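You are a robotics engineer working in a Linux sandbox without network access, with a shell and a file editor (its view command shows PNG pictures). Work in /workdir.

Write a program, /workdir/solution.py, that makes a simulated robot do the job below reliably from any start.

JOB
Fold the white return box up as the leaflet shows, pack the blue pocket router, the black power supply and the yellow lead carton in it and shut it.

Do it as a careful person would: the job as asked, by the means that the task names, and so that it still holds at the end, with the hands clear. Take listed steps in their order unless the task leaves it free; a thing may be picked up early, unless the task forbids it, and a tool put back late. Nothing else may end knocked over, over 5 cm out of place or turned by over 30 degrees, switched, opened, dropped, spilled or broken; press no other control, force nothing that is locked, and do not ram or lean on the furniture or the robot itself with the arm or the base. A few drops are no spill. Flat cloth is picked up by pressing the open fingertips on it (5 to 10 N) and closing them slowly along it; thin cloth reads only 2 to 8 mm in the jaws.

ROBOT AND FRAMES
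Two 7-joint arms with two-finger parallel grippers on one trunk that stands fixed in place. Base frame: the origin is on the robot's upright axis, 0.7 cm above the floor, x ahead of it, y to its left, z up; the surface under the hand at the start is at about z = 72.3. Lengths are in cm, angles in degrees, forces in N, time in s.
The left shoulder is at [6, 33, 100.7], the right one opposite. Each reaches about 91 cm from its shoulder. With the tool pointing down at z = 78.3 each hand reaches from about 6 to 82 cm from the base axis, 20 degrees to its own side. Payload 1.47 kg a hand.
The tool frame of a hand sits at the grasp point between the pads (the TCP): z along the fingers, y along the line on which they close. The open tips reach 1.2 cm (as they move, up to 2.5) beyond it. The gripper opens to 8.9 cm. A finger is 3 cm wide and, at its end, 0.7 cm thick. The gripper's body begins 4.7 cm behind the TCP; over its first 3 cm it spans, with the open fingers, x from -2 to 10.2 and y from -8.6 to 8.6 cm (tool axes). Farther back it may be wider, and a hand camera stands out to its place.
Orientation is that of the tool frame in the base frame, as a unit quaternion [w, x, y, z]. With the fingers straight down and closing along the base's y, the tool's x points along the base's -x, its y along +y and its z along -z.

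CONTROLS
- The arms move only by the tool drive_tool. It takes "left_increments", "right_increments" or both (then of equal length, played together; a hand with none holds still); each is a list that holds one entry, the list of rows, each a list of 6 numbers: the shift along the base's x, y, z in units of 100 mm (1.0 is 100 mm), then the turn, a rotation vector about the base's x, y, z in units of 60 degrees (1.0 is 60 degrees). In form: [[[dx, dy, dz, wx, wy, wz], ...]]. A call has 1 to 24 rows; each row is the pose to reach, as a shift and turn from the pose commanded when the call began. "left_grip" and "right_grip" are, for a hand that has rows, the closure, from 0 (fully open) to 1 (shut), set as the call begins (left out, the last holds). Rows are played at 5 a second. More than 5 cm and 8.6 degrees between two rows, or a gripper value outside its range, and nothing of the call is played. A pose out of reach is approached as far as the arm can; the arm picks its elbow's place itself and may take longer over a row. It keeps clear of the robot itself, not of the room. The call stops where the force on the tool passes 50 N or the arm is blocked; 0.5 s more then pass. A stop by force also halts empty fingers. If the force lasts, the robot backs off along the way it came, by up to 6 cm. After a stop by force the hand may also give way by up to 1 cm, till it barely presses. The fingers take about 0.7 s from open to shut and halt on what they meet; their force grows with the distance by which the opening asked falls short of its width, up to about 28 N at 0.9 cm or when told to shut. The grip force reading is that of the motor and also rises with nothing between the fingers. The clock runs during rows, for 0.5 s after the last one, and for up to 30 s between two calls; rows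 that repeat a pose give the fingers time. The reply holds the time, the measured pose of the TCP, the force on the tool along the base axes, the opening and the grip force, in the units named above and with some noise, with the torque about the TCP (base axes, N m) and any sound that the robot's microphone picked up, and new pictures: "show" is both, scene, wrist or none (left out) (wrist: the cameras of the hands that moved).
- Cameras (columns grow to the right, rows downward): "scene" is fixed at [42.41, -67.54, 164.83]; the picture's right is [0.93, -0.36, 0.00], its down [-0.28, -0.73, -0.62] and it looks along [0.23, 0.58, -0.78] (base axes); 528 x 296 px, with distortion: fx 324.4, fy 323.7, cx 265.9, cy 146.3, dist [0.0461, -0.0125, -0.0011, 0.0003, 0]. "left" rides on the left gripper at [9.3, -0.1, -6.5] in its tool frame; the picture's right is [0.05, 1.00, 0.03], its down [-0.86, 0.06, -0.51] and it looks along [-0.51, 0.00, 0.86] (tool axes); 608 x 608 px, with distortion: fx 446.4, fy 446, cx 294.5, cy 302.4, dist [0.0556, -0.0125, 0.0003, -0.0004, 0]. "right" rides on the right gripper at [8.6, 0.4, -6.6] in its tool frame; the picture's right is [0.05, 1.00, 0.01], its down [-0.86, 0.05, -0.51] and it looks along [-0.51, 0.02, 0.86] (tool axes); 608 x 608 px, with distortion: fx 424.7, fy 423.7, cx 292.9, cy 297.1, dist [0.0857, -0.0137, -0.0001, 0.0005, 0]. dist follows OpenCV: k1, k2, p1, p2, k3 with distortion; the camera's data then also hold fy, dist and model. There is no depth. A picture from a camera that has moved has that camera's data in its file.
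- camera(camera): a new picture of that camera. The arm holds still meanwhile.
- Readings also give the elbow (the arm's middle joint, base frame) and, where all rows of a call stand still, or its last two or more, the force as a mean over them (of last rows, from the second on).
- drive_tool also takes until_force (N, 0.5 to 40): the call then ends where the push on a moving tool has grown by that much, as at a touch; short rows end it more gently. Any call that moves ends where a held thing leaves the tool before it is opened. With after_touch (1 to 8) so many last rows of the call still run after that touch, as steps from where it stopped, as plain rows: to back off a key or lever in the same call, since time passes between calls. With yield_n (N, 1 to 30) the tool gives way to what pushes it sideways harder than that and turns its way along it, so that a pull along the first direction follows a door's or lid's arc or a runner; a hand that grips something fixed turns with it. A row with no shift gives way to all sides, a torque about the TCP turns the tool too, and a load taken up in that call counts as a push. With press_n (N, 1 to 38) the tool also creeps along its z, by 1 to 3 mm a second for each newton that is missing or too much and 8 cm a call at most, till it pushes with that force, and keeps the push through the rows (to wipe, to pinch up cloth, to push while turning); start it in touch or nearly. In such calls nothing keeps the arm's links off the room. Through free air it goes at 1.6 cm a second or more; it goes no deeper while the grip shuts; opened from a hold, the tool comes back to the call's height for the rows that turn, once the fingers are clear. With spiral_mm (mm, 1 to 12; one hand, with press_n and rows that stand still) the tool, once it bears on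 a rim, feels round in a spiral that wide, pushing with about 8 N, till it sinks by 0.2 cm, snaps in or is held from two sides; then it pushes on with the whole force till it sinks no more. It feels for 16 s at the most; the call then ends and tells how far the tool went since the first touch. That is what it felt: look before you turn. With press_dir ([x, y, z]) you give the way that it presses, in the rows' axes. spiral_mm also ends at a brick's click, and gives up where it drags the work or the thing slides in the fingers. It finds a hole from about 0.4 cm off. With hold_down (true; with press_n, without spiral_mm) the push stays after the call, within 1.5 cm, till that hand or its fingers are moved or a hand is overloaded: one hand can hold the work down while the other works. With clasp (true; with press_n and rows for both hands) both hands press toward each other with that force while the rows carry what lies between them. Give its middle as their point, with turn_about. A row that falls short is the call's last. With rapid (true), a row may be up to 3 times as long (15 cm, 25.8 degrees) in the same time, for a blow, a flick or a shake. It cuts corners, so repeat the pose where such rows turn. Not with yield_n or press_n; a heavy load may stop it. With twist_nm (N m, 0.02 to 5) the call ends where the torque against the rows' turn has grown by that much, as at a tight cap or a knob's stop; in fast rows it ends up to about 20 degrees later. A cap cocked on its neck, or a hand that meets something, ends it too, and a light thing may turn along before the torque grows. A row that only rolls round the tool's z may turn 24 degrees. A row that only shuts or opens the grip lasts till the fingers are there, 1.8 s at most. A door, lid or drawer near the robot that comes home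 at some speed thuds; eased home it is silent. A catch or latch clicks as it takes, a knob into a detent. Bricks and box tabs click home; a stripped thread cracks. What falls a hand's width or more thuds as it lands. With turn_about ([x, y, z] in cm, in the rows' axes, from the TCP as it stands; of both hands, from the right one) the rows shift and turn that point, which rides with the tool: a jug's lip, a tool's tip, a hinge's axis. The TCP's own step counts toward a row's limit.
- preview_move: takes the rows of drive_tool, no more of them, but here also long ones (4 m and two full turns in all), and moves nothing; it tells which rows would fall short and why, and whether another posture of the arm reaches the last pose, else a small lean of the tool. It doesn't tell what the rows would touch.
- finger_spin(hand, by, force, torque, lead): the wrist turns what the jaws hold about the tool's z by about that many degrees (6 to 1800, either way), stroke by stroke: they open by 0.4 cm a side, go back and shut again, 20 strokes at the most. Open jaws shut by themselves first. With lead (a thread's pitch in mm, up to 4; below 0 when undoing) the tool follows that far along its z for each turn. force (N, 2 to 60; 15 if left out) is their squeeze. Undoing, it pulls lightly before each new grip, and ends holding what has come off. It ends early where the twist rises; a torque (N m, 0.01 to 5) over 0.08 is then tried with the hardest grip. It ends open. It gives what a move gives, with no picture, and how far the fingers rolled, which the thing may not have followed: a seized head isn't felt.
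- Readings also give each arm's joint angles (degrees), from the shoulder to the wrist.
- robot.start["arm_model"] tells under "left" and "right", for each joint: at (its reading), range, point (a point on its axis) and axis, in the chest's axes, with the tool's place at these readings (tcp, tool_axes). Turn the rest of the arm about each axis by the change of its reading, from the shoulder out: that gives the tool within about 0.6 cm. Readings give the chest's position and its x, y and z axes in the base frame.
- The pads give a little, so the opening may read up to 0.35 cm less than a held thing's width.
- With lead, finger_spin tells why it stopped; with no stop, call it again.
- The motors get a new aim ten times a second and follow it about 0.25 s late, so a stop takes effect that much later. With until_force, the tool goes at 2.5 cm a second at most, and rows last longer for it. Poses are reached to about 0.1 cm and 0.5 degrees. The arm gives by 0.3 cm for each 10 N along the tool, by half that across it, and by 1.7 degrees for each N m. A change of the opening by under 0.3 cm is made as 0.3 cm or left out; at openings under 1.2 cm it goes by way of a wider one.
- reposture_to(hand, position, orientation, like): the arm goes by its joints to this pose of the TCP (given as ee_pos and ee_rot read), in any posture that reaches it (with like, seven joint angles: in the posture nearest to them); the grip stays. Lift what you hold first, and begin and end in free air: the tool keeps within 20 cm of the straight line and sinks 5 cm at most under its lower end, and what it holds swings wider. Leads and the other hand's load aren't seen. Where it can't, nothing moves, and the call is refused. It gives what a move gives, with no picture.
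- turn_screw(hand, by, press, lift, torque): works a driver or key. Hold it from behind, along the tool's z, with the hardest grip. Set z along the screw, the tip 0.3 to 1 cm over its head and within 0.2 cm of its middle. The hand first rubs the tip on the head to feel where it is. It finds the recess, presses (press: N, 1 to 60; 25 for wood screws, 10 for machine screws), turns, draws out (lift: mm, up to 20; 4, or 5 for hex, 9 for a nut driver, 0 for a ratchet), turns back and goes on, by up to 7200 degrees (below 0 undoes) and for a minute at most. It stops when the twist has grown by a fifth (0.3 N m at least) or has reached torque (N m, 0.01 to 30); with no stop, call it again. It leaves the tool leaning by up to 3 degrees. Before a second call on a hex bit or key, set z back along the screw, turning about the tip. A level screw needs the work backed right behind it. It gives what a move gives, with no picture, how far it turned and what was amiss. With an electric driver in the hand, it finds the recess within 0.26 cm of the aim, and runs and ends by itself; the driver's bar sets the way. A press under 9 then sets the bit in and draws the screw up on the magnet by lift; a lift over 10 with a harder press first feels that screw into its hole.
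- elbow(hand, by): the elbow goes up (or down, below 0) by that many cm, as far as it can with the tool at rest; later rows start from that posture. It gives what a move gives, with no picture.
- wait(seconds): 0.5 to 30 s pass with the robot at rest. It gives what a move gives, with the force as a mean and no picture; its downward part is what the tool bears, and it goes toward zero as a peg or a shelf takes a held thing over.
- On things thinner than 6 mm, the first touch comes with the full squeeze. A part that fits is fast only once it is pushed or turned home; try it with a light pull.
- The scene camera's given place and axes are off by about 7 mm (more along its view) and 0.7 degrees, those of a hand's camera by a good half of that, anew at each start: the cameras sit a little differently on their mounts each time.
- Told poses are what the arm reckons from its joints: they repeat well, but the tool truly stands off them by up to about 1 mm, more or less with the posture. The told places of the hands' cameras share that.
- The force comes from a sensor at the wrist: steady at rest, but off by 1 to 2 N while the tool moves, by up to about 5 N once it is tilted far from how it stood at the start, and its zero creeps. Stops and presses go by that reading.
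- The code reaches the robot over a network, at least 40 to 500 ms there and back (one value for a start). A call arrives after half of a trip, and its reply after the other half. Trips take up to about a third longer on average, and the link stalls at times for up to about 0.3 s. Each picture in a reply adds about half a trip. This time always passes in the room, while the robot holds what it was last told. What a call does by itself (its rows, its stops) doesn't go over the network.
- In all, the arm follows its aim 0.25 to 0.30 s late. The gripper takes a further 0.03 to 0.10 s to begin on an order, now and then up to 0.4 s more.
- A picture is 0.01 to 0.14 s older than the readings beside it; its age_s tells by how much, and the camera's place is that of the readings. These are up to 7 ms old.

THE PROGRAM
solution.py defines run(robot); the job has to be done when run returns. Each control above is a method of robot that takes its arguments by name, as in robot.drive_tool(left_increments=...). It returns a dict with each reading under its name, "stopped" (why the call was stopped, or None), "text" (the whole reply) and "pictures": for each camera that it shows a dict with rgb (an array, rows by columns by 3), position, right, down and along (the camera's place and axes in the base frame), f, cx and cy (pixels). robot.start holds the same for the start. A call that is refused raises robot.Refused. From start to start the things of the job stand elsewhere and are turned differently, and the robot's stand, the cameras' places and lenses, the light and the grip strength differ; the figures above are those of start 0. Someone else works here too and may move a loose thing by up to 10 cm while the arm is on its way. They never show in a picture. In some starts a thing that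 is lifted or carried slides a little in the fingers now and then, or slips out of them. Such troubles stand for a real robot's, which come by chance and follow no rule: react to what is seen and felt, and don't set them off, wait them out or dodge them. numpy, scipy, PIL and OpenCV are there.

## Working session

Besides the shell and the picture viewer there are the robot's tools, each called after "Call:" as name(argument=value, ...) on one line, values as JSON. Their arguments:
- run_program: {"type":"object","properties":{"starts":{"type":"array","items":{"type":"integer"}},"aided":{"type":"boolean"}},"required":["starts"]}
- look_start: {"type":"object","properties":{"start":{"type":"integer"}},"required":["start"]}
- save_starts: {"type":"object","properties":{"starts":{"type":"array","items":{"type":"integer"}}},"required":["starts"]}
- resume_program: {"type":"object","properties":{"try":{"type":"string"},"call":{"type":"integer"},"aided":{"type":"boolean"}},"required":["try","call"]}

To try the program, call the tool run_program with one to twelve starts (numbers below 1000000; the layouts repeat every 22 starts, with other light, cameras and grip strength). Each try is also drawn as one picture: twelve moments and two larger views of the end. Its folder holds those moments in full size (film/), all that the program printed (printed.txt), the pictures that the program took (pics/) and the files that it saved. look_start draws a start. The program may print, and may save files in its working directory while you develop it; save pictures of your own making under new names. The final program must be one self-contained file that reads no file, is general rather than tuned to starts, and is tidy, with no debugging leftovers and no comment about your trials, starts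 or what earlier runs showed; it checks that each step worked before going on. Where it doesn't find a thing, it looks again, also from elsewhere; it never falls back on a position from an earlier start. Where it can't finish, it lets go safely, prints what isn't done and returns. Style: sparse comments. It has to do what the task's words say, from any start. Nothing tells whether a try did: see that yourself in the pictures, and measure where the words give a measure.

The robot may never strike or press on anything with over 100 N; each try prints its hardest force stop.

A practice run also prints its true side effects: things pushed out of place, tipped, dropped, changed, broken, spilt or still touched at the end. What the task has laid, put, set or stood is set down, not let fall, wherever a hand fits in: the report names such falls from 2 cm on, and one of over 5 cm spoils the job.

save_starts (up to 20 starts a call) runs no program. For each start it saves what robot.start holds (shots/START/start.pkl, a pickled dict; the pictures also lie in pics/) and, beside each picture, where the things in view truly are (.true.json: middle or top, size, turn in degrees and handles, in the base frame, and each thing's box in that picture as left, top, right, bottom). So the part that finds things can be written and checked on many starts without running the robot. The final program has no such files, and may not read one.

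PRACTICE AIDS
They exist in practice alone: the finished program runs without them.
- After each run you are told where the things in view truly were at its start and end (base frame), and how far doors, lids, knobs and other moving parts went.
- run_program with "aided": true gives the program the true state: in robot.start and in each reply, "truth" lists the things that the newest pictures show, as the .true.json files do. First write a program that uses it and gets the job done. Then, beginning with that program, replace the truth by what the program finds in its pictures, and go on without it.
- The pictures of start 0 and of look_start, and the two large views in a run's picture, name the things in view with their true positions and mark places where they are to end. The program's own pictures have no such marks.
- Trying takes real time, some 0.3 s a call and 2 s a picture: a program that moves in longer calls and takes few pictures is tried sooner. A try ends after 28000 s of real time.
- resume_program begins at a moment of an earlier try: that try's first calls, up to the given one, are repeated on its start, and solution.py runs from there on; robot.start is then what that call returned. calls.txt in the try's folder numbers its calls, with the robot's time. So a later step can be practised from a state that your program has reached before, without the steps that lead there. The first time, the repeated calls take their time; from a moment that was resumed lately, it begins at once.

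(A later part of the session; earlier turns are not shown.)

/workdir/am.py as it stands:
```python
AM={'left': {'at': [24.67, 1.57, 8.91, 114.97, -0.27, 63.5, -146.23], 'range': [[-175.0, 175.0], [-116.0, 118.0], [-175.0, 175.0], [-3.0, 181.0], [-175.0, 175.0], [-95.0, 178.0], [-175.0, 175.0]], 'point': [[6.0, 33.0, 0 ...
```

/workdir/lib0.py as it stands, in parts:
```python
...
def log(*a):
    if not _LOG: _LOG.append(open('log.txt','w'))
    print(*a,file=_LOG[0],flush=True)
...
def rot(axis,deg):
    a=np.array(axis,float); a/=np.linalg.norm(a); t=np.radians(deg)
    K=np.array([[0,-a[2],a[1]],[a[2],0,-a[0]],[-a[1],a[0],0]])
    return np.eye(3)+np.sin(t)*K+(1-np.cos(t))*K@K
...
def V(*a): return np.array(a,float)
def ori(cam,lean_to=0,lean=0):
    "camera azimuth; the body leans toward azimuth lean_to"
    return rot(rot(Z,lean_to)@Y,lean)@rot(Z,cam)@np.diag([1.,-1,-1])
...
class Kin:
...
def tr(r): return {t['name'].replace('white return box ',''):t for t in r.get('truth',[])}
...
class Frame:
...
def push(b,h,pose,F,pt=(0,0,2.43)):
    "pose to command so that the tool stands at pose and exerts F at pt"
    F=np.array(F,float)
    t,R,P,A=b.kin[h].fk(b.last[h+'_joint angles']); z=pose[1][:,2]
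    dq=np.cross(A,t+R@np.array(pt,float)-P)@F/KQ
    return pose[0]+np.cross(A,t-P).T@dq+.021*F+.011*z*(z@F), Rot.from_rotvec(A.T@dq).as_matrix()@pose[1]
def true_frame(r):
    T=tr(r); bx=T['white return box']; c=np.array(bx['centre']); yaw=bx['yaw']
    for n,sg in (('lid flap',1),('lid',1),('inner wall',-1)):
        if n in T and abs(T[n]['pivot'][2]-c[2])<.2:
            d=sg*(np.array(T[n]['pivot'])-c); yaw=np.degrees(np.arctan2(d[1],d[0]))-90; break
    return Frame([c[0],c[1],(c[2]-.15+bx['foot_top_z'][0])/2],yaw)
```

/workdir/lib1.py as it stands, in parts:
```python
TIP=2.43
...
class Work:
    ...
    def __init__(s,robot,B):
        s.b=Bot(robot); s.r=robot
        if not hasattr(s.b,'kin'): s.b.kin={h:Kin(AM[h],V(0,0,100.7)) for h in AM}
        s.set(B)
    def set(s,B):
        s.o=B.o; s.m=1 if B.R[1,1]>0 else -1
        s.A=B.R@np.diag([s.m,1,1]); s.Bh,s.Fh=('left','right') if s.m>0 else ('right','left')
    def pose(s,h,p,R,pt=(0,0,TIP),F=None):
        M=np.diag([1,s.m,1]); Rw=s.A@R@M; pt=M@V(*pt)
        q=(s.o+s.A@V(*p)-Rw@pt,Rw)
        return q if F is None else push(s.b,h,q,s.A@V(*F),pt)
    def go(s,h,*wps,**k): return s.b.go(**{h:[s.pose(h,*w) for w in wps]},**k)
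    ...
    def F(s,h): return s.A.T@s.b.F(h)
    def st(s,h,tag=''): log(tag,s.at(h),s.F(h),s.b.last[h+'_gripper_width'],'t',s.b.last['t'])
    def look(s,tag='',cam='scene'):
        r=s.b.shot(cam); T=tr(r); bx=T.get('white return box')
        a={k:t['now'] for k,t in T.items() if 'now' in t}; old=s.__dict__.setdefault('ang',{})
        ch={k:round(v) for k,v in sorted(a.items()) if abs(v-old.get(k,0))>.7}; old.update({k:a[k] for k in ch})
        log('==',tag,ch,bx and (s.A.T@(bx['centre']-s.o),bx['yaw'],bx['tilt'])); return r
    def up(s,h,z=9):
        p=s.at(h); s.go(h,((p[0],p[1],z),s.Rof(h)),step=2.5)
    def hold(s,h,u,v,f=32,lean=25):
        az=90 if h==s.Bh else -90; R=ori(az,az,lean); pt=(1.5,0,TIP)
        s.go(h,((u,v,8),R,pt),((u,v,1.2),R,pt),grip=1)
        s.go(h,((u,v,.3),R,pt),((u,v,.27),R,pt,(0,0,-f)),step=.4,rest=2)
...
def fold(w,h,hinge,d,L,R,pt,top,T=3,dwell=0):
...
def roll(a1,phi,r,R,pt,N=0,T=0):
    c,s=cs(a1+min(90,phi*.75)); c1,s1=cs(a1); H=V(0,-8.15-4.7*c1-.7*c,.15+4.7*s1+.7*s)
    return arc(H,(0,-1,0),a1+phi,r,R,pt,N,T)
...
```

Call:
resume_program(try="021_start7", call=64, aided=true)

```text
start 7: the program ran to its end; ended at 206 s after 21 calls; force stops 0; side effects: return box is still touched; picture: runs/022_start7/film.png
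truly, at the start (base frame, cm): white return box middle [55.1, -11.3, 72.9], turned 3.0 degrees; blue pocket router middle [51.0, -36.8, 73.8], turned 72.0 degrees; white return box inside top [55.1, -11.1, 73.1], turned 3.0 degrees; black power supply middle [58.2, 32.3, 73.9], turned -36.0 degrees; yellow lead carton middle [66.0, -35.7, 73.9], turned 14.0 degrees; white return box left lid wing middle [42.6, 8.9, 72.9], turned to 0.0 degrees (shut 90.0, open 0.0); white return box lid middle [54.1, 9.2, 72.9], turned to 0.0 degrees (shut 90.0, open 0.0); white return box left back ear middle [42.1, -1.5, 72.9], turned to 0.0 degrees (shut 90.0, open 0.0); white return box back wall middle [54.6, -0.8, 72.9], turned to -0.0 degrees (shut 90.0, open 0.0); white return box lid flap middle [53.6, 18.7, 72.9], turned to 0.0 degrees (shut 90.0, open 0.0); white return box left side middle [42.6, -12.0, 72.9], turned to 0.0 degrees (shut 90.0, open 0.0); white return box right lid wing middle [65.6, 10.1, 72.9], turned to 0.0 degrees (shut 90.0, open 0.0); white return box right back ear middle [67.1, -0.2, 72.9], turned to 0.0 degrees (shut 90.0, open 0.0); white return box left front ear middle [43.2, -22.7, 72.9], turned to -0.0 degrees (shut 90.0, open 0.0); white return box inner wall middle [55.9, -27.1, 72.9], turned to 0.0 degrees (shut 90.0, open 0.0); white return box wall top middle [55.8, -24.5, 72.9], turned to -0.0 degrees (shut 90.0, open 0.0)
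truly, at the end (base frame, cm): white return box middle [54.9, -11.0, 72.9], turned 1.0 degrees; blue pocket router middle [51.0, -36.8, 73.8], turned 72.0 degrees; white return box inside top [54.9, -10.8, 73.1], turned 1.0 degrees; black power supply middle [58.2, 32.3, 73.9], turned -36.0 degrees; yellow lead carton middle [66.0, -35.7, 73.9], turned 14.0 degrees; white return box back wall middle [54.8, -0.4, 73.0], turned to 0.1 degrees (shut 90.0, open 0.0); white return box right back ear middle [62.4, -2.8, 75.4], turned to 83.8 degrees (shut 90.0, open 0.0); white return box inner wall middle [55.0, -20.0, 78.7], turned to 33.7 degrees (shut 90.0, open 0.0); white return box left back ear middle [47.2, -2.9, 75.4], turned to 83.7 degrees (shut 90.0, open 0.0); white return box wall top middle [55.1, -21.9, 77.0], turned to 56.5 degrees (shut 90.0, open 0.0); white return box right side middle [65.2, -10.8, 75.3], turned to 87.4 degrees (shut 90.0, open 0.0); white return box left side middle [44.6, -11.1, 75.3], turned to 86.8 degrees (shut 90.0, open 0.0); white return box front wall middle [55.0, -20.6, 74.8], turned to 51.7 degrees (shut 90.0, open 0.0); white return box left front ear middle [47.7, -19.1, 75.5], turned to 84.8 degrees (shut 90.0, open 0.0); white return box right front ear middle [62.4, -18.9, 75.4], turned to 85.6 degrees (shut 90.0, open 0.0); white return box lid middle [54.7, 9.6, 73.0], turned to -0.1 degrees (shut 90.0, open 0.0)
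truly, parts that move: white return box left lid wing turns from 90 (shut) to 0 (open) degrees: 0 at the start, 0 to 0 on the way, 0 at the end; white return box lid turns from 90 (shut) to 0 (open) degrees: 0 at the start, -0.2 to 0 on the way, -0.1 at the end; white return box left back ear turns from 90 (shut) to 0 (open) degrees: 0 at the start, -25.5 to 154.9 on the way, 83.7 at the end; white return box back wall turns from 90 (shut) to 0 (open) degrees: -0 at the start, -0 to 0.1 on the way, 0.1 at the end; white return box lid flap turns from 90 (shut) to 0 (open) degrees: 0 at the start, 0 to 0 on the way, 0 at the end; white return box left side turns from 90 (shut) to 0 (open) degrees: 0 at the start, 0 to 145.2 on the way, 86.8 at the end; white return box right lid wing turns from 90 (shut) to 0 (open) degrees: 0 at the start, 0 to 0 on the way, 0 at the end; white return box right back ear turns from 90 (shut) to 0 (open) degrees: 0 at the start, -26.9 to 155.8 on the way, 83.8 at the end
```

```bash
/workdir/L
```

```text
runs/022_start7
 [-0.09 -8.17 6.45] [ 0.7 -1.12 4.41] 0.0 t 183.6
== (50, 1.4, 4) {fr wall: 91, inner wall: 8, L bk ear: 84, L fr ear: 97, L side: 80, R bk ear: 84, R fr ear: 97, R side: 80, wall top: 40} (([0. , 0. , 0.12]), 1.0, 0)
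 [-0.04 -7.95 6.13] [-2.55 -3.29 14.93] 0.0 t 186.0
== (70, 1.2, 9) {inner wall: 12, L fr ear: 99, R fr ear: 99, wall top: 45} (([0. , 0. , 0.12]), 1.0, 0)
 [-0.04 -7.67 5.16] [ 1.07 1.44 13.01] 0.0 t 188.4
== (90, 1.2, 14) {fr wall: 90, inner wall: 11, L side: 87, R fr ear: 100, R side: 87, wall top: 78} (([0. , 0. , 0.12]), 1.0, 0)
 [-0.04 -7.61 5.05] [ 0.13 0.32 20.07] 0.0 t 190.4
== top {fr wall: 91, inner wall: 7, L fr ear: 100, L side: 88, R fr ear: 101, R side: 88, wall top: 83} (([0. , 0. , 0.12]), 1.0, 0)
 [ 0.02 -3.1 3.22] [0.28 0.02 5.77] 0.0 t 194.3
== (90, 120) {inner wall: 20, L fr ear: 91, L side: 90, R fr ear: 92, R side: 90, wall top: 98} (([0. , 0. , 0.12]), 1.0, 0)
 [ 0.03 -4.11 1.93] [0.18 3.08 4.55] 0.0 t 196.6
== (90, 150) {inner wall: 49, L fr ear: 90, R fr ear: 90} (([0. , 0. , 0.12]), 1.0, 0)
 [ 0.01 -4.64 1.68] [-0.6 10.45 4.56] 0.0 t 198.8
== (90, 170) {fr wall: 90, inner wall: 60, wall top: 98} (([0. , 0. , 0.12]), 1.0, 0)
 [ 0. -4.8 1.7] [-0.16 14.77 3.89] 0.0 t 200.8
== (90, 180) {fr wall: 89, inner wall: 62} (([0. , 0. , 0.12]), 1.0, 0)
 [ 0. -4.98 1.78] [-0.42 16.8 5.08] 0.0 t 202.8
== (90, 186) {inner wall: 62, wall top: 96} (([-0. , -0.1 , 0.12]), 1.0, 0)
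== free {fr wall: 52, inner wall: 34, L fr ear: 85, L side: 87, R fr ear: 86, R side: 87, wall top: 56} (([-0. , -0.2 , 0.12]), 1.0, 0)
85 205.4 s camera
```

```bash
cd /workdir && grep -n "" runs/022_start7/calls.txt | sed -n '1,3p;74,82p'; cat > exp.py <<'E'
def run(robot):
    w=Work(robot,Frame([54.9,-10.8,72.78],.7)); F,B=w.Fh,w.Bh
    def parts(cam):
        T=tr(w.look('',cam))
        for n in ('front wall','wall top','inner wall','left front ear'):
            if n in T: log(n,*[(k,(np.array(T[n][k])-w.o)@w.A) for k in ('centre','pivot','handles') if k in T[n]])
    parts(B)
    R=ori(-90,90,4); pt=V(1.5,0,TIP)
    for v,z in ((-6.2,2.0),(-6.4,2.2),(-6.7,2.3),(-7,2.3),(-7.3,2.2),(-7.3,1.6),(-7.3,1)):
        w.go(F,((0,v,z),R,pt,(0,-8,0)),rest=2,step=.3); w.st(F); w.look('',F)
    parts(B)
    w.go(F,((0,-3,2),R),((0,-4,10),R)); w.look('free',F)
E
cat lib0.py am.py lib1.py exp.py > solution.py
```

```text
1:1 5.6 s reposture_to
2:2 11.5 s reposture_to
3:3 14.2 s drive_tool
74:74 194.3 s drive_tool
75:75 194.7 s camera
76:76 196.6 s drive_tool
77:77 196.9 s camera
78:78 198.8 s drive_tool
79:79 199.1 s camera
80:80 200.8 s drive_tool
81:81 201.2 s camera
82:82 202.8 s drive_tool
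```

Call:
resume_program(try="022_start7", call=78, aided=true)

```text
start 7: the program ran to its end; ended at 218 s after 18 calls; force stops 0; side effects: return box is still touched; picture: runs/023_start7/film.png
truly, at the start (base frame, cm): white return box middle [55.1, -11.3, 72.9], turned 3.0 degrees; blue pocket router middle [51.0, -36.8, 73.8], turned 72.0 degrees; white return box inside top [55.1, -11.1, 73.1], turned 3.0 degrees; black power supply middle [58.2, 32.3, 73.9], turned -36.0 degrees; yellow lead carton middle [66.0, -35.7, 73.9], turned 14.0 degrees; white return box left lid wing middle [42.6, 8.9, 72.9], turned to 0.0 degrees (shut 90.0, open 0.0); white return box lid middle [54.1, 9.2, 72.9], turned to 0.0 degrees (shut 90.0, open 0.0); white return box left back ear middle [42.1, -1.5, 72.9], turned to 0.0 degrees (shut 90.0, open 0.0); white return box back wall middle [54.6, -0.8, 72.9], turned to -0.0 degrees (shut 90.0, open 0.0); white return box lid flap middle [53.6, 18.7, 72.9], turned to 0.0 degrees (shut 90.0, open 0.0); white return box left side middle [42.6, -12.0, 72.9], turned to 0.0 degrees (shut 90.0, open 0.0); white return box right lid wing middle [65.6, 10.1, 72.9], turned to 0.0 degrees (shut 90.0, open 0.0); white return box right back ear middle [67.1, -0.2, 72.9], turned to 0.0 degrees (shut 90.0, open 0.0); white return box left front ear middle [43.2, -22.7, 72.9], turned to -0.0 degrees (shut 90.0, open 0.0); white return box inner wall middle [55.9, -27.1, 72.9], turned to 0.0 degrees (shut 90.0, open 0.0); white return box wall top middle [55.8, -24.5, 72.9], turned to -0.0 degrees (shut 90.0, open 0.0)
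truly, at the end (base frame, cm): white return box middle [54.9, -11.4, 72.9], turned 1.0 degrees; blue pocket router middle [51.0, -36.8, 73.8], turned 72.0 degrees; white return box inside top [54.9, -11.2, 73.1], turned 1.0 degrees; black power supply middle [58.2, 32.3, 73.9], turned -36.0 degrees; yellow lead carton middle [66.0, -35.7, 73.9], turned 14.0 degrees; white return box back wall middle [54.8, -0.8, 73.0], turned to 0.0 degrees (shut 90.0, open 0.0); white return box inner wall middle [55.0, -20.3, 78.6], turned to 37.3 degrees (shut 90.0, open 0.0); white return box right back ear middle [62.4, -3.2, 75.4], turned to 83.8 degrees (shut 90.0, open 0.0); white return box left back ear middle [47.1, -3.3, 75.4], turned to 83.7 degrees (shut 90.0, open 0.0); white return box wall top middle [55.0, -22.3, 77.0], turned to 56.5 degrees (shut 90.0, open 0.0); white return box right side middle [65.1, -11.2, 75.3], turned to 87.4 degrees (shut 90.0, open 0.0); white return box front wall middle [55.0, -21.0, 74.8], turned to 51.7 degrees (shut 90.0, open 0.0); white return box left side middle [44.6, -11.5, 75.3], turned to 86.8 degrees (shut 90.0, open 0.0); white return box left front ear middle [47.6, -19.5, 75.5], turned to 84.8 degrees (shut 90.0, open 0.0); white return box lid middle [54.6, 9.2, 73.0], turned to -0.1 degrees (shut 90.0, open 0.0); white return box right lid wing middle [66.2, 9.6, 73.0], turned to 0.0 degrees (shut 90.0, open 0.0)
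truly, parts that move: white return box left lid wing turns from 90 (shut) to 0 (open) degrees: 0 at the start, 0 to 0 on the way, 0 at the end; white return box lid turns from 90 (shut) to 0 (open) degrees: 0 at the start, -0.1 to 0 on the way, -0.1 at the end; white return box left back ear turns from 90 (shut) to 0 (open) degrees: 0 at the start, 0 to 83.7 on the way, 83.7 at the end; white return box back wall turns from 90 (shut) to 0 (open) degrees: -0 at the start, -0 to 0.1 on the way, 0 at the end; white return box lid flap turns from 90 (shut) to 0 (open) degrees: 0 at the start, 0 to 0 on the way, 0 at the end; white return box left side turns from 90 (shut) to 0 (open) degrees: 0 at the start, 0 to 90.3 on the way, 86.8 at the end; white return box right lid wing turns from 90 (shut) to 0 (open) degrees: 0 at the start, 0 to 0 on the way, 0 at the end; white return box right back ear turns from 90 (shut) to 0 (open) degrees: 0 at the start, 0 to 83.8 on the way, 83.8 at the end
```

```bash
/workdir/L; ls /workdir/runs/023_start7/pics
```

```text
runs/023_start7
== {fr wall: 90, inner wall: 60, L bk ear: 84, L fr ear: 90, L side: 90, R bk ear: 84, R side: 90, wall top: 98} (([0. , 0. , 0.12]), 1.0, 0)
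fr wall (centre, ([-0. , -8.2 , 2.52])) (pivot, ([-0. , -8.2 , 0.12]))
wall top (centre, ([ 0. , -7.8 , 4.82])) (pivot, ([-0. , -8.2 , 4.92]))
inner wall (centre, ([ 0.02, -6.6 , 2.62])) (pivot, ([ 0.01, -7.5 , 4.82])) (handles, ([[ 0.03, -6. , 1.22]]))
L fr ear (centre, ([-7.2 , -7.81, 2.52])) (pivot, ([-10.1 , -7.78, 2.62])) (handles, ([[-4.9 , -7.84, 1.52]]))
 [ 0.02 -4.87 1.73] [ 1.29 15.65 2.05] 0.0 t 201.2
== {fr wall: 89, inner wall: 62, wall top: 97} (([-0. , -0.1 , 0.12]), 1.0, 0)
 [-0.03 -5.09 1.91] [ 0.87 16.93 2.44] 0.0 t 203.2
== {inner wall: 63} (([-0. , -0.2 , 0.12]), 1.0, 0)
 [-0.02 -5.26 2.05] [ 1.17 17.79 2.14] 0.0 t 205.5
== {wall top: 96} (([-0. , -0.3 , 0.12]), 1.0, 0)
 [-0.04 -5.42 2.18] [ 0.44 19.61 3.98] 0.0 t 207.4
== {inner wall: 64} (([-0. , -0.4 , 0.12]), 1.0, 0)
 [-0.05 -5.6 2.24] [-0.48 21.36 6.23] 0.0 t 209.6
== {inner wall: 65, wall top: 95} (([-0.01, -0.5 , 0.12]), 1.0, 0)
 [-0.03 -5.65 2.23] [-5.42 19.23 17.02] 0.0 t 211.9
== {} (([-0.01, -0.5 , 0.12]), 1.0, 0)
 [ 0.21 -5.46 1.81] [-4.63 20.37 19.8 ] 0.0 t 214.3
== {inner wall: 66} (([-0.01, -0.6 , 0.12]), 1.0, 0)
== {wall top: 94} (([-0.01, -0.6 , 0.12]), 1.0, 0)
fr wall (centre, ([-0.01, -8.8 , 2.52])) (pivot, ([-0.01, -8.7 , 0.12]))
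wall top (centre, ([-0. , -8.5 , 4.82])) (pivot, ([-0.01, -8.8 , 4.82]))
inner wall (centre, ([ 0.01, -7.3 , 2.72])) (pivot, ([ 0. , -8.1 , 4.82])) (handles, ([[ 0.02, -6.8 , 1.32]]))
L fr ear (centre, ([-7.3 , -8.41, 2.52])) (pivot, ([-10.2 , -8.38, 2.62])) (handles, ([[-5. , -8.44, 1.52]]))
== free {fr wall: 52, inner wall: 37, L fr ear: 85, L side: 87, R side: 87, wall top: 56} (([-0.01, -0.6 , 0.12]), 1.0, 0)
96 217.3 s camera
104_left.json
104_left.png
106_right.json
106_right.png
108_right.json
108_right.png
110_right.json
110_right.png
112_right.json
112_right.png
115_right.json
115_right.png
117_right.json
117_right.png
119_right.json
119_right.png
120_left.json
120_left.png
122_right.json
122_right.png
```

```bash
cd /workdir && cat > S <<'E'
#!/usr/bin/env python3
import sys,cv2,numpy as np,glob
d=sorted(glob.glob('/workdir/runs/*'))[-1]; a=sys.argv[1:]; sc=1.0
if a[0].startswith('r='): d=sorted(glob.glob('/workdir/runs/'+a.pop(0)[2:]+'*'))[-1]
if a[0].startswith('s='): sc=float(a.pop(0)[2:])
fs=sorted(glob.glob(d+'/pics/*.png')); ims=[]
for k in a:
    f=fs[int(k)]; im=cv2.imread(f); print(f)
    im=cv2.resize(im,None,fx=sc*608/im.shape[0],fy=sc*608/im.shape[0],interpolation=cv2.INTER_AREA if sc<1 else cv2.INTER_CUBIC); ims.append(im)
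h=min(i.shape[0] for i in ims); cv2.imwrite('/workdir/v/a.png',np.hstack([i[:h] for i in ims]))
E
chmod +x S; ./S 0 -2
```

```text
/workdir/runs/023_start7/pics/104_left.png
/workdir/runs/023_start7/pics/120_left.png
```

View /workdir/v/a.png

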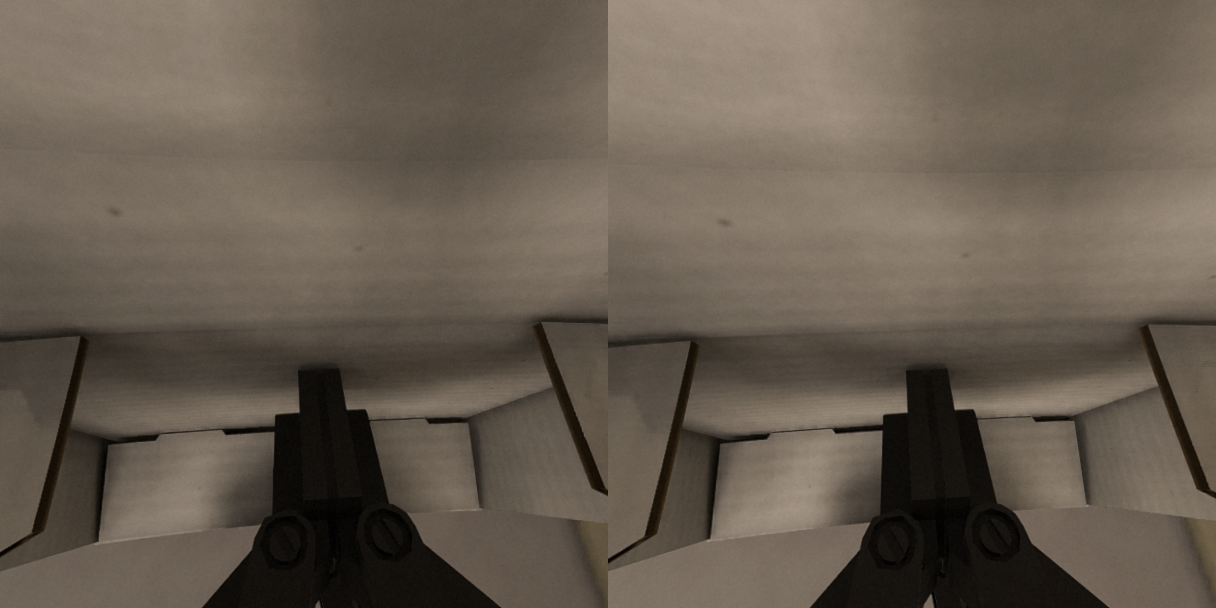

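```bash
cd /workdir && cat > exp.py <<'E'
def run(robot):
    w=Work(robot,Frame([54.9,-10.8,72.78],.7)); F,B=w.Fh,w.Bh
    R=ori(-90,90,2); pt=V(1.5,0,TIP)
    w.go(F,roll(90,152,3.6,R,pt,0,4),roll(90,154,4.25,R,pt,0,4),rest=2,step=.3); w.st(F); w.look('',F)
    for v,z,fz in ((-5.6,.9,1),(-5.9,.9,3),(-6.2,.9,4),(-6.5,.9,5),(-6.8,.9,5),(-7.1,.9,5),(-7.3,.9,3),(-7.4,.9,-3)):
        w.go(F,((0,v,z),R,pt,(0,-10,fz)),rest=2,step=.3); w.st(F); w.look('',F)
    w.go(F,((0,-3,2),R),((0,-4,10),R)); w.look('free',F); w.look('',B)
E
cat lib0.py am.py lib1.py exp.py > solution.py
```

```text
(no output)
```

Call:
resume_program(try="022_start7", call=78, aided=true)

```text
start 7: the program ran to its end; ended at 222 s after 21 calls; force stops 1, the hardest at 50 N; side effects: return box is still touched; picture: runs/024_start7/film.png
truly, at the start (base frame, cm): white return box middle [55.1, -11.3, 72.9], turned 3.0 degrees; blue pocket router middle [51.0, -36.8, 73.8], turned 72.0 degrees; white return box inside top [55.1, -11.1, 73.1], turned 3.0 degrees; black power supply middle [58.2, 32.3, 73.9], turned -36.0 degrees; yellow lead carton middle [66.0, -35.7, 73.9], turned 14.0 degrees; white return box left lid wing middle [42.6, 8.9, 72.9], turned to 0.0 degrees (shut 90.0, open 0.0); white return box lid middle [54.1, 9.2, 72.9], turned to 0.0 degrees (shut 90.0, open 0.0); white return box left back ear middle [42.1, -1.5, 72.9], turned to 0.0 degrees (shut 90.0, open 0.0); white return box back wall middle [54.6, -0.8, 72.9], turned to -0.0 degrees (shut 90.0, open 0.0); white return box lid flap middle [53.6, 18.7, 72.9], turned to 0.0 degrees (shut 90.0, open 0.0); white return box left side middle [42.6, -12.0, 72.9], turned to 0.0 degrees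 (shut 90.0, open 0.0); white return box right lid wing middle [65.6, 10.1, 72.9], turned to 0.0 degrees (shut 90.0, open 0.0); white return box right back ear middle [67.1, -0.2, 72.9], turned to 0.0 degrees (shut 90.0, open 0.0); white return box left front ear middle [43.2, -22.7, 72.9], turned to -0.0 degrees (shut 90.0, open 0.0); white return box inner wall middle [55.9, -27.1, 72.9], turned to 0.0 degrees (shut 90.0, open 0.0); white return box wall top middle [55.8, -24.5, 72.9], turned to -0.0 degrees (shut 90.0, open 0.0)
truly, at the end (base frame, cm): white return box middle [55.0, -13.1, 72.9], turned 0.0 degrees; blue pocket router middle [51.0, -36.8, 73.8], turned 72.0 degrees; white return box inside top [55.0, -12.9, 73.1], turned 0.0 degrees; black power supply middle [58.2, 32.3, 73.9], turned -36.0 degrees; yellow lead carton middle [66.0, -35.7, 73.9], turned 14.0 degrees; white return box back wall middle [54.9, -2.6, 72.9], turned to 0.0 degrees (shut 90.0, open 0.0); white return box right back ear middle [62.5, -4.9, 75.4], turned to 83.6 degrees (shut 90.0, open 0.0); white return box left back ear middle [47.3, -5.0, 75.4], turned to 83.5 degrees (shut 90.0, open 0.0); white return box inner wall middle [55.0, -22.1, 78.7], turned to 34.7 degrees (shut 90.0, open 0.0); white return box right side middle [65.2, -13.0, 75.3], turned to 87.4 degrees (shut 90.0, open 0.0); white return box wall top middle [55.1, -24.1, 77.0], turned to 56.8 degrees (shut 90.0, open 0.0); white return box left side middle [44.7, -13.2, 75.3], turned to 86.8 degrees (shut 90.0, open 0.0); white return box front wall middle [55.0, -22.7, 74.8], turned to 51.7 degrees (shut 90.0, open 0.0); white return box left front ear middle [47.7, -21.2, 75.5], turned to 84.8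 degrees (shut 90.0, open 0.0); white return box lid middle [54.8, 7.4, 72.9], turned to -0.0 degrees (shut 90.0, open 0.0); white return box right front ear middle [62.4, -21.1, 75.4], turned to 85.6 degrees (shut 90.0, open 0.0)
truly, parts that move: white return box left lid wing turns from 90 (shut) to 0 (open) degrees: 0 at the start, 0 to 0 on the way, 0 at the end; white return box lid turns from 90 (shut) to 0 (open) degrees: 0 at the start, -0.1 to 0 on the way, -0 at the end; white return box left back ear turns from 90 (shut) to 0 (open) degrees: 0 at the start, 0 to 83.7 on the way, 83.5 at the end; white return box back wall turns from 90 (shut) to 0 (open) degrees: -0 at the start, -0 to -0 on the way, 0 at the end; white return box lid flap turns from 90 (shut) to 0 (open) degrees: 0 at the start, 0 to 0 on the way, 0 at the end; white return box left side turns from 90 (shut) to 0 (open) degrees: 0 at the start, 0 to 90.3 on the way, 86.8 at the end; white return box right lid wing turns from 90 (shut) to 0 (open) degrees: 0 at the start, 0 to 0 on the way, 0 at the end; white return box right back ear turns from 90 (shut) to 0 (open) degrees: 0 at the start, 0 to 83.8 on the way, 83.6 at the end
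```

```bash
/workdir/L
```

```text
runs/024_start7
 [ 0.12 -4.51 1.17] [0.75 7.36 8.28] 0.0 t 200.8
== {fr wall: 89, inner wall: 61, L bk ear: 84, L fr ear: 90, L side: 90, R bk ear: 84, R fr ear: 90, R side: 90, wall top: 98} (([0. , 0. , 0.12]), 1.0, 0)
 [ 0.11 -4.55 1.11] [-0.87 13.93 8.52] 0.0 t 203.2
== {inner wall: 62} (([0. , 0. , 0.12]), 1.0, 0)
 [ 0.11 -4.61 1.14] [-0.39 17.55 6.15] 0.0 t 205.5
== {inner wall: 63, wall top: 96} (([-0. , -0.1 , 0.12]), 1.0, 0)
 ! {stopped: stopped in row 3 (L hand): the force on the tool passed its limit at 50 N (the readings are from after the , t: 207.3}
 [ 0.17 -4.75 1.15] [-0.63 18.13 6.65] 0.0 t 207.3
== {inner wall: 56} (([ 0.09, -0.7 , 0.12]), 1.0, 0)
 [ 0.2 -5.84 1.1 ] [-0.29 1.99 0.57] 0.0 t 210.0
== {inner wall: 57} (([ 0.08, -1.7 , 0.12]), 1.0, 0)
 [ 0.22 -6.07 1.14] [0.34 2.52 0.75] 0.0 t 212.2
== {} (([ 0.08, -2. , 0.12]), 1.0, 0)
 [ 0.15 -6.39 1.1 ] [0.54 2.45 0.26] 0.0 t 214.2
== {inner wall: 58} (([ 0.07, -2.3 , 0.12]), 0.0, 0)
 [ 0.17 -6.54 1.03] [0.15 3.02 0.41] 0.0 t 216.2
== {inner wall: 59} (([ 0.07, -2.3 , 0.12]), 0.0, 0)
 [ 0.1 -6.67 0.82] [1.79 3.46 2.8 ] 0.0 t 218.5
== {inner wall: 62, wall top: 97} (([ 0.07, -2.3 , 0.12]), 0.0, 0)
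== free {fr wall: 52, inner wall: 35, L fr ear: 85, L side: 87, R fr ear: 86, R side: 87, wall top: 57} (([ 0.07, -2.3 , 0.12]), 0.0, 0)
== {} (([ 0.07, -2.3 , 0.12]), 0.0, 0)
99 221.9 s camera
```

```bash
cd /workdir && cat > exp.py <<'E'
def run(robot):
    w=Work(robot,Frame([54.9,-10.8,72.78],.7)); F,B=w.Fh,w.Bh
    R=ori(-90,90,2); pt=V(1.5,0,TIP); w.st(B,'B')
    w.b.go(**{B:push(w.b,B,w.b.cmd[B],w.A@V(0,9,0),(1.5,0,TIP))},rest=2); w.st(B,'B')
    w.go(F,roll(90,140,3.6,R,pt,0,4),roll(90,140,4.3,R,pt,0,4),roll(90,150,4.3,R,pt,0,4),rest=2,step=.3); w.st(F); w.look('',F)
    for v,z in ((-5.7,1.2),(-5.9,1.5),(-6.1,1.7),(-6.4,1.9),(-6.7,2),(-7,2.1),(-7.3,2.1),(-7.4,1.6)):
        w.go(F,((0,v,z),R,pt,(0,-12,2)),rest=2,step=.3); w.st(F,w.F(B)); w.look('',F)
    w.go(F,((0,-3,2),R),((0,-4,10),R)); w.look('free',F); w.look('',B)
E
cat lib0.py am.py lib1.py exp.py > solution.py
```

```text
(no output)
```

Call:
resume_program(try="022_start7", call=78, aided=true)

```text
start 7: the program ran to its end; ended at 225 s after 22 calls; force stops 0; side effects: return box is still touched; picture: runs/025_start7/film.png
truly, at the start (base frame, cm): white return box middle [55.1, -11.3, 72.9], turned 3.0 degrees; blue pocket router middle [51.0, -36.8, 73.8], turned 72.0 degrees; white return box inside top [55.1, -11.1, 73.1], turned 3.0 degrees; black power supply middle [58.2, 32.3, 73.9], turned -36.0 degrees; yellow lead carton middle [66.0, -35.7, 73.9], turned 14.0 degrees; white return box left lid wing middle [42.6, 8.9, 72.9], turned to 0.0 degrees (shut 90.0, open 0.0); white return box lid middle [54.1, 9.2, 72.9], turned to 0.0 degrees (shut 90.0, open 0.0); white return box left back ear middle [42.1, -1.5, 72.9], turned to 0.0 degrees (shut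 90.0, open 0.0); white return box back wall middle [54.6, -0.8, 72.9], turned to -0.0 degrees (shut 90.0, open 0.0); white return box lid flap middle [53.6, 18.7, 72.9], turned to 0.0 degrees (shut 90.0, open 0.0); white return box left side middle [42.6, -12.0, 72.9], turned to 0.0 degrees (shut 90.0, open 0.0); white return box right lid wing middle [65.6, 10.1, 72.9], turned to 0.0 degrees (shut 90.0, open 0.0); white return box right back ear middle [67.1, -0.2, 72.9], turned to 0.0 degrees (shut 90.0, open 0.0); white return box left front ear middle [43.2, -22.7, 72.9], turned to -0.0 degrees (shut 90.0, open 0.0); white return box inner wall middle [55.9, -27.1, 72.9], turned to 0.0 degrees (shut 90.0, open 0.0); white return box wall top middle [55.8, -24.5, 72.9], turned to -0.0 degrees (shut 90.0, open 0.0)
truly, at the end (base frame, cm): white return box middle [54.9, -11.1, 72.9], turned 1.0 degrees; blue pocket router middle [51.0, -36.8, 73.8], turned 72.0 degrees; white return box inside top [54.9, -10.9, 73.1], turned 1.0 degrees; black power supply middle [58.2, 32.3, 73.9], turned -36.0 degrees; yellow lead carton middle [66.0, -35.7, 73.9], turned 14.0 degrees; white return box back wall middle [54.8, -0.5, 73.0], turned to 0.0 degrees (shut 90.0, open 0.0); white return box wall top middle [55.0, -18.9, 77.7], turned to 77.4 degrees (shut 90.0, open 0.0); white return box right back ear middle [62.3, -2.9, 75.3], turned to 83.8 degrees (shut 90.0, open 0.0); white return box left back ear middle [47.3, -3.0, 75.3], turned to 83.7 degrees (shut 90.0, open 0.0); white return box inner wall middle [55.0, -18.5, 75.5], turned to 101.5 degrees (shut 90.0, open 0.0); white return box front wall middle [55.0, -19.2, 75.3], turned to 89.5 degrees (shut 90.0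, open 0.0); white return box right side middle [65.1, -10.9, 75.3], turned to 90.2 degrees (shut 90.0, open 0.0); white return box left side middle [44.8, -11.2, 75.3], turned to 90.0 degrees (shut 90.0, open 0.0); white return box left front ear middle [47.8, -19.0, 75.3], turned to 89.6 degrees (shut 90.0, open 0.0); white return box right front ear middle [62.2, -18.8, 75.3], turned to 89.6 degrees (shut 90.0, open 0.0); white return box lid middle [54.7, 9.5, 73.0], turned to -0.0 degrees (shut 90.0, open 0.0)
truly, parts that move: white return box left lid wing turns from 90 (shut) to 0 (open) degrees: 0 at the start, 0 to 0 on the way, 0 at the end; white return box lid turns from 90 (shut) to 0 (open) degrees: 0 at the start, -0.1 to 0 on the way, -0 at the end; white return box left back ear turns from 90 (shut) to 0 (open) degrees: 0 at the start, 0 to 83.7 on the way, 83.7 at the end; white return box back wall turns from 90 (shut) to 0 (open) degrees: -0 at the start, -0 to -0 on the way, 0 at the end; white return box lid flap turns from 90 (shut) to 0 (open) degrees: 0 at the start, 0 to 0 on the way, 0 at the end; white return box left side turns from 90 (shut) to 0 (open) degrees: 0 at the start, 0 to 90.3 on the way, 90 at the end; white return box right lid wing turns from 90 (shut) to 0 (open) degrees: 0 at the start, 0 to 0 on the way, 0 at the end; white return box right back ear turns from 90 (shut) to 0 (open) degrees: 0 at the start, 0 to 83.8 on the way, 83.8 at the end
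```

```bash
/workdir/L
```

```text
runs/025_start7
B [0.3 3.74 0.99] [-1.27 0.85 34.24] 0.0 t 198.8
B [0.31 3.73 1. ] [-1.82 -7. 34.91] 0.0 t 200.3
 [-0.06 -4.41 0.89] [-0.96 5.69 5.69] 0.0 t 203.4
== {fr wall: 89, inner wall: 61, L bk ear: 84, L fr ear: 90, L side: 90, R bk ear: 84, R fr ear: 90, R side: 90, wall top: 97} (([0. , 0. , 0.12]), 1.0, 0)
[-1.78 -7.57 35.03] [-0.08 -4.48 0.92] [-0.08 19.22 0.18] 0.0 t 206.2
== {inner wall: 64, wall top: 96} (([0. , 0. , 0.12]), 1.0, 0)
[-1.59 -8.13 34.89] [-0.11 -4.69 1.16] [ 1.28 19.95 -1.77] 0.0 t 208.3
== {inner wall: 67, wall top: 93} (([-0. , -0.1 , 0.12]), 1.0, 0)
[-1.25 -8.81 34.57] [-0.13 -4.99 1.34] [ 0.27 19.83 -1.54] 0.0 t 210.3
== {inner wall: 77, wall top: 86} (([-0. , -0.1 , 0.12]), 1.0, 0)
[-1.16 -9.17 34.59] [-0.14 -5.33 1.4 ] [ 2.01 18.99 -3.76] 0.0 t 212.6
== {inner wall: 90, wall top: 78} (([-0. , -0.1 , 0.12]), 1.0, 0)
[-1. -9.57 34.4 ] [-0.14 -5.64 1.43] [ 1.53 18.93 -4.59] 0.0 t 214.8
== {inner wall: 100, wall top: 72} (([-0. , -0.2 , 0.12]), 1.0, 0)
[ -0.84 -10.37 34.04] [-0.18 -6.21 1.47] [ 0.81 15.18 -4.49] 0.0 t 217.0
== {fr wall: 90, inner wall: 108, wall top: 72} (([-0. , -0.2 , 0.12]), 1.0, 0)
[ -0.84 -10.64 34.08] [-0.18 -6.23 1.48] [ 2.74 18.85 -6.69] 0.0 t 219.0
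== {} (([-0. , -0.3 , 0.12]), 1.0, 0)
[ -0.25 -11.27 33.51] [-0.19 -6.26 1.46] [-3.35 18.28 3.46] 0.0 t 221.3
== {inner wall: 107, wall top: 73} (([-0. , -0.3 , 0.12]), 1.0, 0)
== free {inner wall: 102, wall top: 77} (([-0. , -0.3 , 0.12]), 1.0, 0)
== {} (([-0. , -0.3 , 0.12]), 1.0, 0)
100 224.5 s camera
```

```bash
cd /workdir
cat > exp.py <<'E'
def run(robot):
    w=Work(robot,Frame([54.9,-11.1,72.78],.7)); F,B=w.Fh,w.Bh
    R=ori(-90)
    w.go(F,((0,-7.8,7),R),((0,-7.8,5.6),R))
    for f in (5,12,20,30):
        w.go(F,((0,-7.8,5.05),R,(0,0,TIP),(0,0,-f)),step=.3,rest=2); w.st(F); w.look('',F)
    w.up(F); w.look('free',F); w.look('',B)
    w.up(B,12); w.go(B,((0,26,12),ori(90)))
    w.go(F,((0,0,13),R),((0,15,13),R)); w.hold(F,0,15,lean=20); w.set(true_frame(w.look())); log(w.o,w.A)
    for s in (1,-1):
        fold(w,B,(s*9.7,22,.15),(s,0,0),3.9,rot(Y,s)@ori(90),(0,-s*.47,TIP),172,5); w.look('wing')
    w.set(true_frame(w.look()))
    fold(w,B,(0,28.15,.15),(0,1,0),3.8,ori(90,90,1),(-1.5,0,TIP),172,6); w.set(true_frame(w.look('flap'))); log(w.o,w.A)
E
cat lib0.py am.py lib1.py exp.py > solution.py
```

```text
(no output)
```

Call:
resume_program(try="025_start7", call=98, aided=true)

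```text
start 7: the program ran to its end; ended at 313 s after 46 calls; force stops 0; side effects: return box lid is still touched; picture: runs/026_start7/film.png
truly, at the start (base frame, cm): white return box middle [55.1, -11.3, 72.9], turned 3.0 degrees; blue pocket router middle [51.0, -36.8, 73.8], turned 72.0 degrees; white return box inside top [55.1, -11.1, 73.1], turned 3.0 degrees; black power supply middle [58.2, 32.3, 73.9], turned -36.0 degrees; yellow lead carton middle [66.0, -35.7, 73.9], turned 14.0 degrees; white return box left lid wing middle [42.6, 8.9, 72.9], turned to 0.0 degrees (shut 90.0, open 0.0); white return box lid middle [54.1, 9.2, 72.9], turned to 0.0 degrees (shut 90.0, open 0.0); white return box left back ear middle [42.1, -1.5, 72.9], turned to 0.0 degrees (shut 90.0, open 0.0); white return box back wall middle [54.6, -0.8, 72.9], turned to -0.0 degrees (shut 90.0, open 0.0); white return box lid flap middle [53.6, 18.7, 72.9], turned to 0.0 degrees (shut 90.0, open 0.0); white return box left side middle [42.6, -12.0, 72.9], turned to 0.0 degrees (shut 90.0, open 0.0); white return box right lid wing middle [65.6, 10.1, 72.9], turned to 0.0 degrees (shut 90.0, open 0.0); white return box right back ear middle [67.1, -0.2, 72.9], turned to 0.0 degrees (shut 90.0, open 0.0); white return box left front ear middle [43.2, -22.7, 72.9], turned to -0.0 degrees (shut 90.0, open 0.0); white return box inner wall middle [55.9, -27.1, 72.9], turned to 0.0 degrees (shut 90.0, open 0.0); white return box wall top middle [55.8, -24.5, 72.9], turned to -0.0 degrees (shut 90.0, open 0.0)
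truly, at the end (base frame, cm): white return box middle [54.5, -11.1, 73.0], turned 2.0 degrees; blue pocket router middle [51.0, -36.8, 73.8], turned 72.0 degrees; white return box inside top [54.5, -10.9, 73.1], turned 2.0 degrees; yellow lead carton middle [66.0, -35.7, 73.9], turned 14.0 degrees; white return box lid middle [53.6, 9.4, 72.9], turned to 0.0 degrees (shut 90.0, open 0.0); white return box back wall middle [54.0, -0.6, 73.0], turned to -0.1 degrees (shut 90.0, open 0.0); white return box right back ear middle [61.6, -2.7, 75.3], turned to 83.7 degrees (shut 90.0, open 0.0); white return box lid flap middle [53.2, 19.0, 72.9], turned to -0.0 degrees (shut 90.0, open 0.0); white return box left back ear middle [46.6, -3.3, 75.3], turned to 83.6 degrees (shut 90.0, open 0.0); white return box right lid wing middle [65.1, 10.2, 73.0], turned to 1.0 degrees (shut 90.0, open 0.0); white return box left lid wing middle [42.1, 9.2, 73.0], turned to 0.1 degrees (shut 90.0, open 0.0); white return box right side middle [64.6, -10.7, 75.3], turned to 90.1 degrees (shut 90.0, open 0.0); white return box left side middle [44.3, -11.5, 75.3], turned to 90.0 degrees (shut 90.0, open 0.0); white return box wall top middle [54.8, -18.9, 77.6], turned to 92.2 degrees (shut 90.0, open 0.0); white return box front wall middle [54.8, -19.3, 75.3], turned to 89.4 degrees (shut 90.0, open 0.0); box leaflet middle [87.7, -11.9, 86.1], turned -84.0 degrees
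truly, parts that move: white return box left lid wing turns from 90 (shut) to 0 (open) degrees: 0 at the start, 0 to 0.2 on the way, 0.1 at the end; white return box lid turns from 90 (shut) to 0 (open) degrees: 0 at the start, -0.1 to 4.4 on the way, 0 at the end; white return box left back ear turns from 90 (shut) to 0 (open) degrees: 0 at the start, 0 to 83.7 on the way, 83.6 at the end; white return box back wall turns from 90 (shut) to 0 (open) degrees: -0 at the start, -0.1 to -0 on the way, -0.1 at the end; white return box lid flap turns from 90 (shut) to 0 (open) degrees: 0 at the start, 0 to 3.4 on the way, -0 at the end; white return box left side turns from 90 (shut) to 0 (open) degrees: 0 at the start, 0 to 90.3 on the way, 90 at the end; white return box right lid wing turns from 90 (shut) to 0 (open) degrees: 0 at the start, 0 to 1.1 on the way, 1 at the end; white return box right back ear turns from 90 (shut) to 0 (open) degrees: 0 at the start, 0 to 83.8 on the way, 83.7 at the end
```

```bash
/workdir/L
```

```text
runs/026_start7
 ! {t: 227.3, heard: click, click}
 [-0.03 -7.8 5.09] [-0.77 -0.96 7.18] 0.0 t 227.3
== {fr wall: 90, inner wall: 98, L bk ear: 84, L fr ear: 90, L side: 90, R bk ear: 84, R fr ear: 90, R side: 90, wall top: 81} (([0. , 0.1 , 0.12]), 1.0, 0)
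 [-0.02 -7.71 5.01] [-0.96 -0.14 19.13] 0.0 t 229.9
== {inner wall: 92, wall top: 87} (([0. , 0.1 , 0.12]), 1.0, 0)
 [-0.02 -7.74 4.97] [-1.75 0.05 27.98] 0.0 t 232.3
== {inner wall: 88, wall top: 91} (([0. , 0.1 , 0.12]), 1.0, 0)
 [-0. -7.7 4.96] [-0.58 0.27 36.39] 0.0 t 234.7
== {inner wall: 87, wall top: 92} (([0. , 0.1 , 0.12]), 1.0, 0)
== free {} (([0. , 0.1 , 0.12]), 1.0, 0)
== {} (([0. , 0.1 , 0.12]), 1.0, 0)
== {} (([-0.38, 1.3 , 0.12]), 1.0, 0)
[54.5 -9.8 72.78] [[ 1. -0.01 0. ]
 [ 0.01 1. 0. ]
 [ 0. 0. 1. ]]
 ! {stopped: stopped in row 11 (L hand): the arm was blocked (hand on something outside); the commanded pose is now the , t: 257.4}
edge [14.65 23.46 0.05] [ 7.08 4.49 36.41] 0.0 t 257.4
30 [12.7 21.8 1.28] [-0.06 -0.37 -0.41] 0.0 t 260.5
90 [ 9.88 21.94 3. ] [-0. -0.04 -0.47] 0.0 t 265.3
top [ 6.82 22.02 0.31] [-0.05 0.46 1.96] 0.0 t 268.4
== pressed {R lid wing: 1} (([-0.4 , -0.19, 0.22]), 2.0, 0)
== wing {} (([-0.4 , -0.19, 0.22]), 2.0, 0)
edge [-13.36 21.8 0.32] [-2.78 -0.12 4.79] 0.0 t 277.9
30 [-12.73 21.83 2.12] [ 0.06 0.15 -0.43] 0.0 t 281.0
90 [-10.14 21.93 3.38] [-0.1 -0.11 -0.31] 0.0 t 286.5
top [-7.35 22.06 0.37] [ 0.07 -0.23 -0.11] 0.0 t 289.7
== pressed {} (([-0.3 , -0.3 , 0.22]), 2.0, 0)
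== wing {} (([-0.3 , -0.3 , 0.22]), 2.0, 0)
== {} (([-0.3 , -0.3 , 0.22]), 2.0, 0)
edge [-0.09 32.97 -0.01] [-0.85 6.7 3.38] 0.0 t 298.9
30 [-0.25 32.42 1.69] [-0.67 6.48 -1.08] 0.0 t 302.0
90 [-0.16 29.47 3.13] [ 0.05 -0.01 -0.34] 0.0 t 306.7
top [-0.31 26.67 0.28] [ 0.59 -0.13 0.68] 0.0 t 309.8
== pressed {} (([ 0.27, -1.01, 0.18]), 2.0, 0)
== flap {} (([ 0.27, -1.01, 0.18]), 2.0, 0)
[ 54.5 -11.1 72.82] [[ 1. -0.04 0. ]
 [ 0.04 1. 0. ]
 [ 0. 0. 1. ]]
144 313.0 s camera
```

```bash
cd /workdir
python3 - <<'E'
s=open('lib1.py').read()
s=s.replace("""s.b.kin={h:Kin(AM[h],V(0,0,100.7)) for h in AM}
""","""
            s.b.kin={h:Kin(AM[h],V(0,0,100.7)) for h in AM}
            for h in AM: s.b.cmd[h]=push(s.b,h,s.b.cmd[h],-s.b.F(h))
""")
open('lib1.py','w').write(s)
E
sed -n 106,112p runs/026_start7/calls.txt
cat > exp.py <<'E'
def run(robot):
    w=Work(robot,Frame([54.9,-11.0,72.78],.7)); F,B=w.Fh,w.Bh
    R=ori(-90)
    w.up(B,12); w.go(B,((0,26,12),ori(90))); w.st(B)
    w.go(F,((0,0,13),R),((0,15,13),R)); w.st(F)
    for h in (F,B): w.b.cmd[h]=w.b.pose(h)
    w.hold(F,0,15,lean=20); w.set(true_frame(w.look())); log(w.o,w.A)
    for s in (1,-1):
        fold(w,B,(s*9.7,22,.15),(s,0,0),3.9,rot(Y,s)@ori(90),(0,-s*.47,TIP),172,5); w.look('wing')
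    w.set(true_frame(w.look()))
    fold(w,B,(0,28.15,.15),(0,1,0),3.8,ori(90,90,1),(-1.5,0,TIP),172,6); w.set(true_frame(w.look('flap'))); log(w.o,w.A)
E
cat lib0.py am.py lib1.py exp.py > solution.py
```

```text
106 234.7 s drive_tool
107 235.1 s camera
108 236.8 s drive_tool
109 237.2 s camera
110 237.7 s camera
111 239.8 s drive_tool
112 241.9 s drive_tool
```

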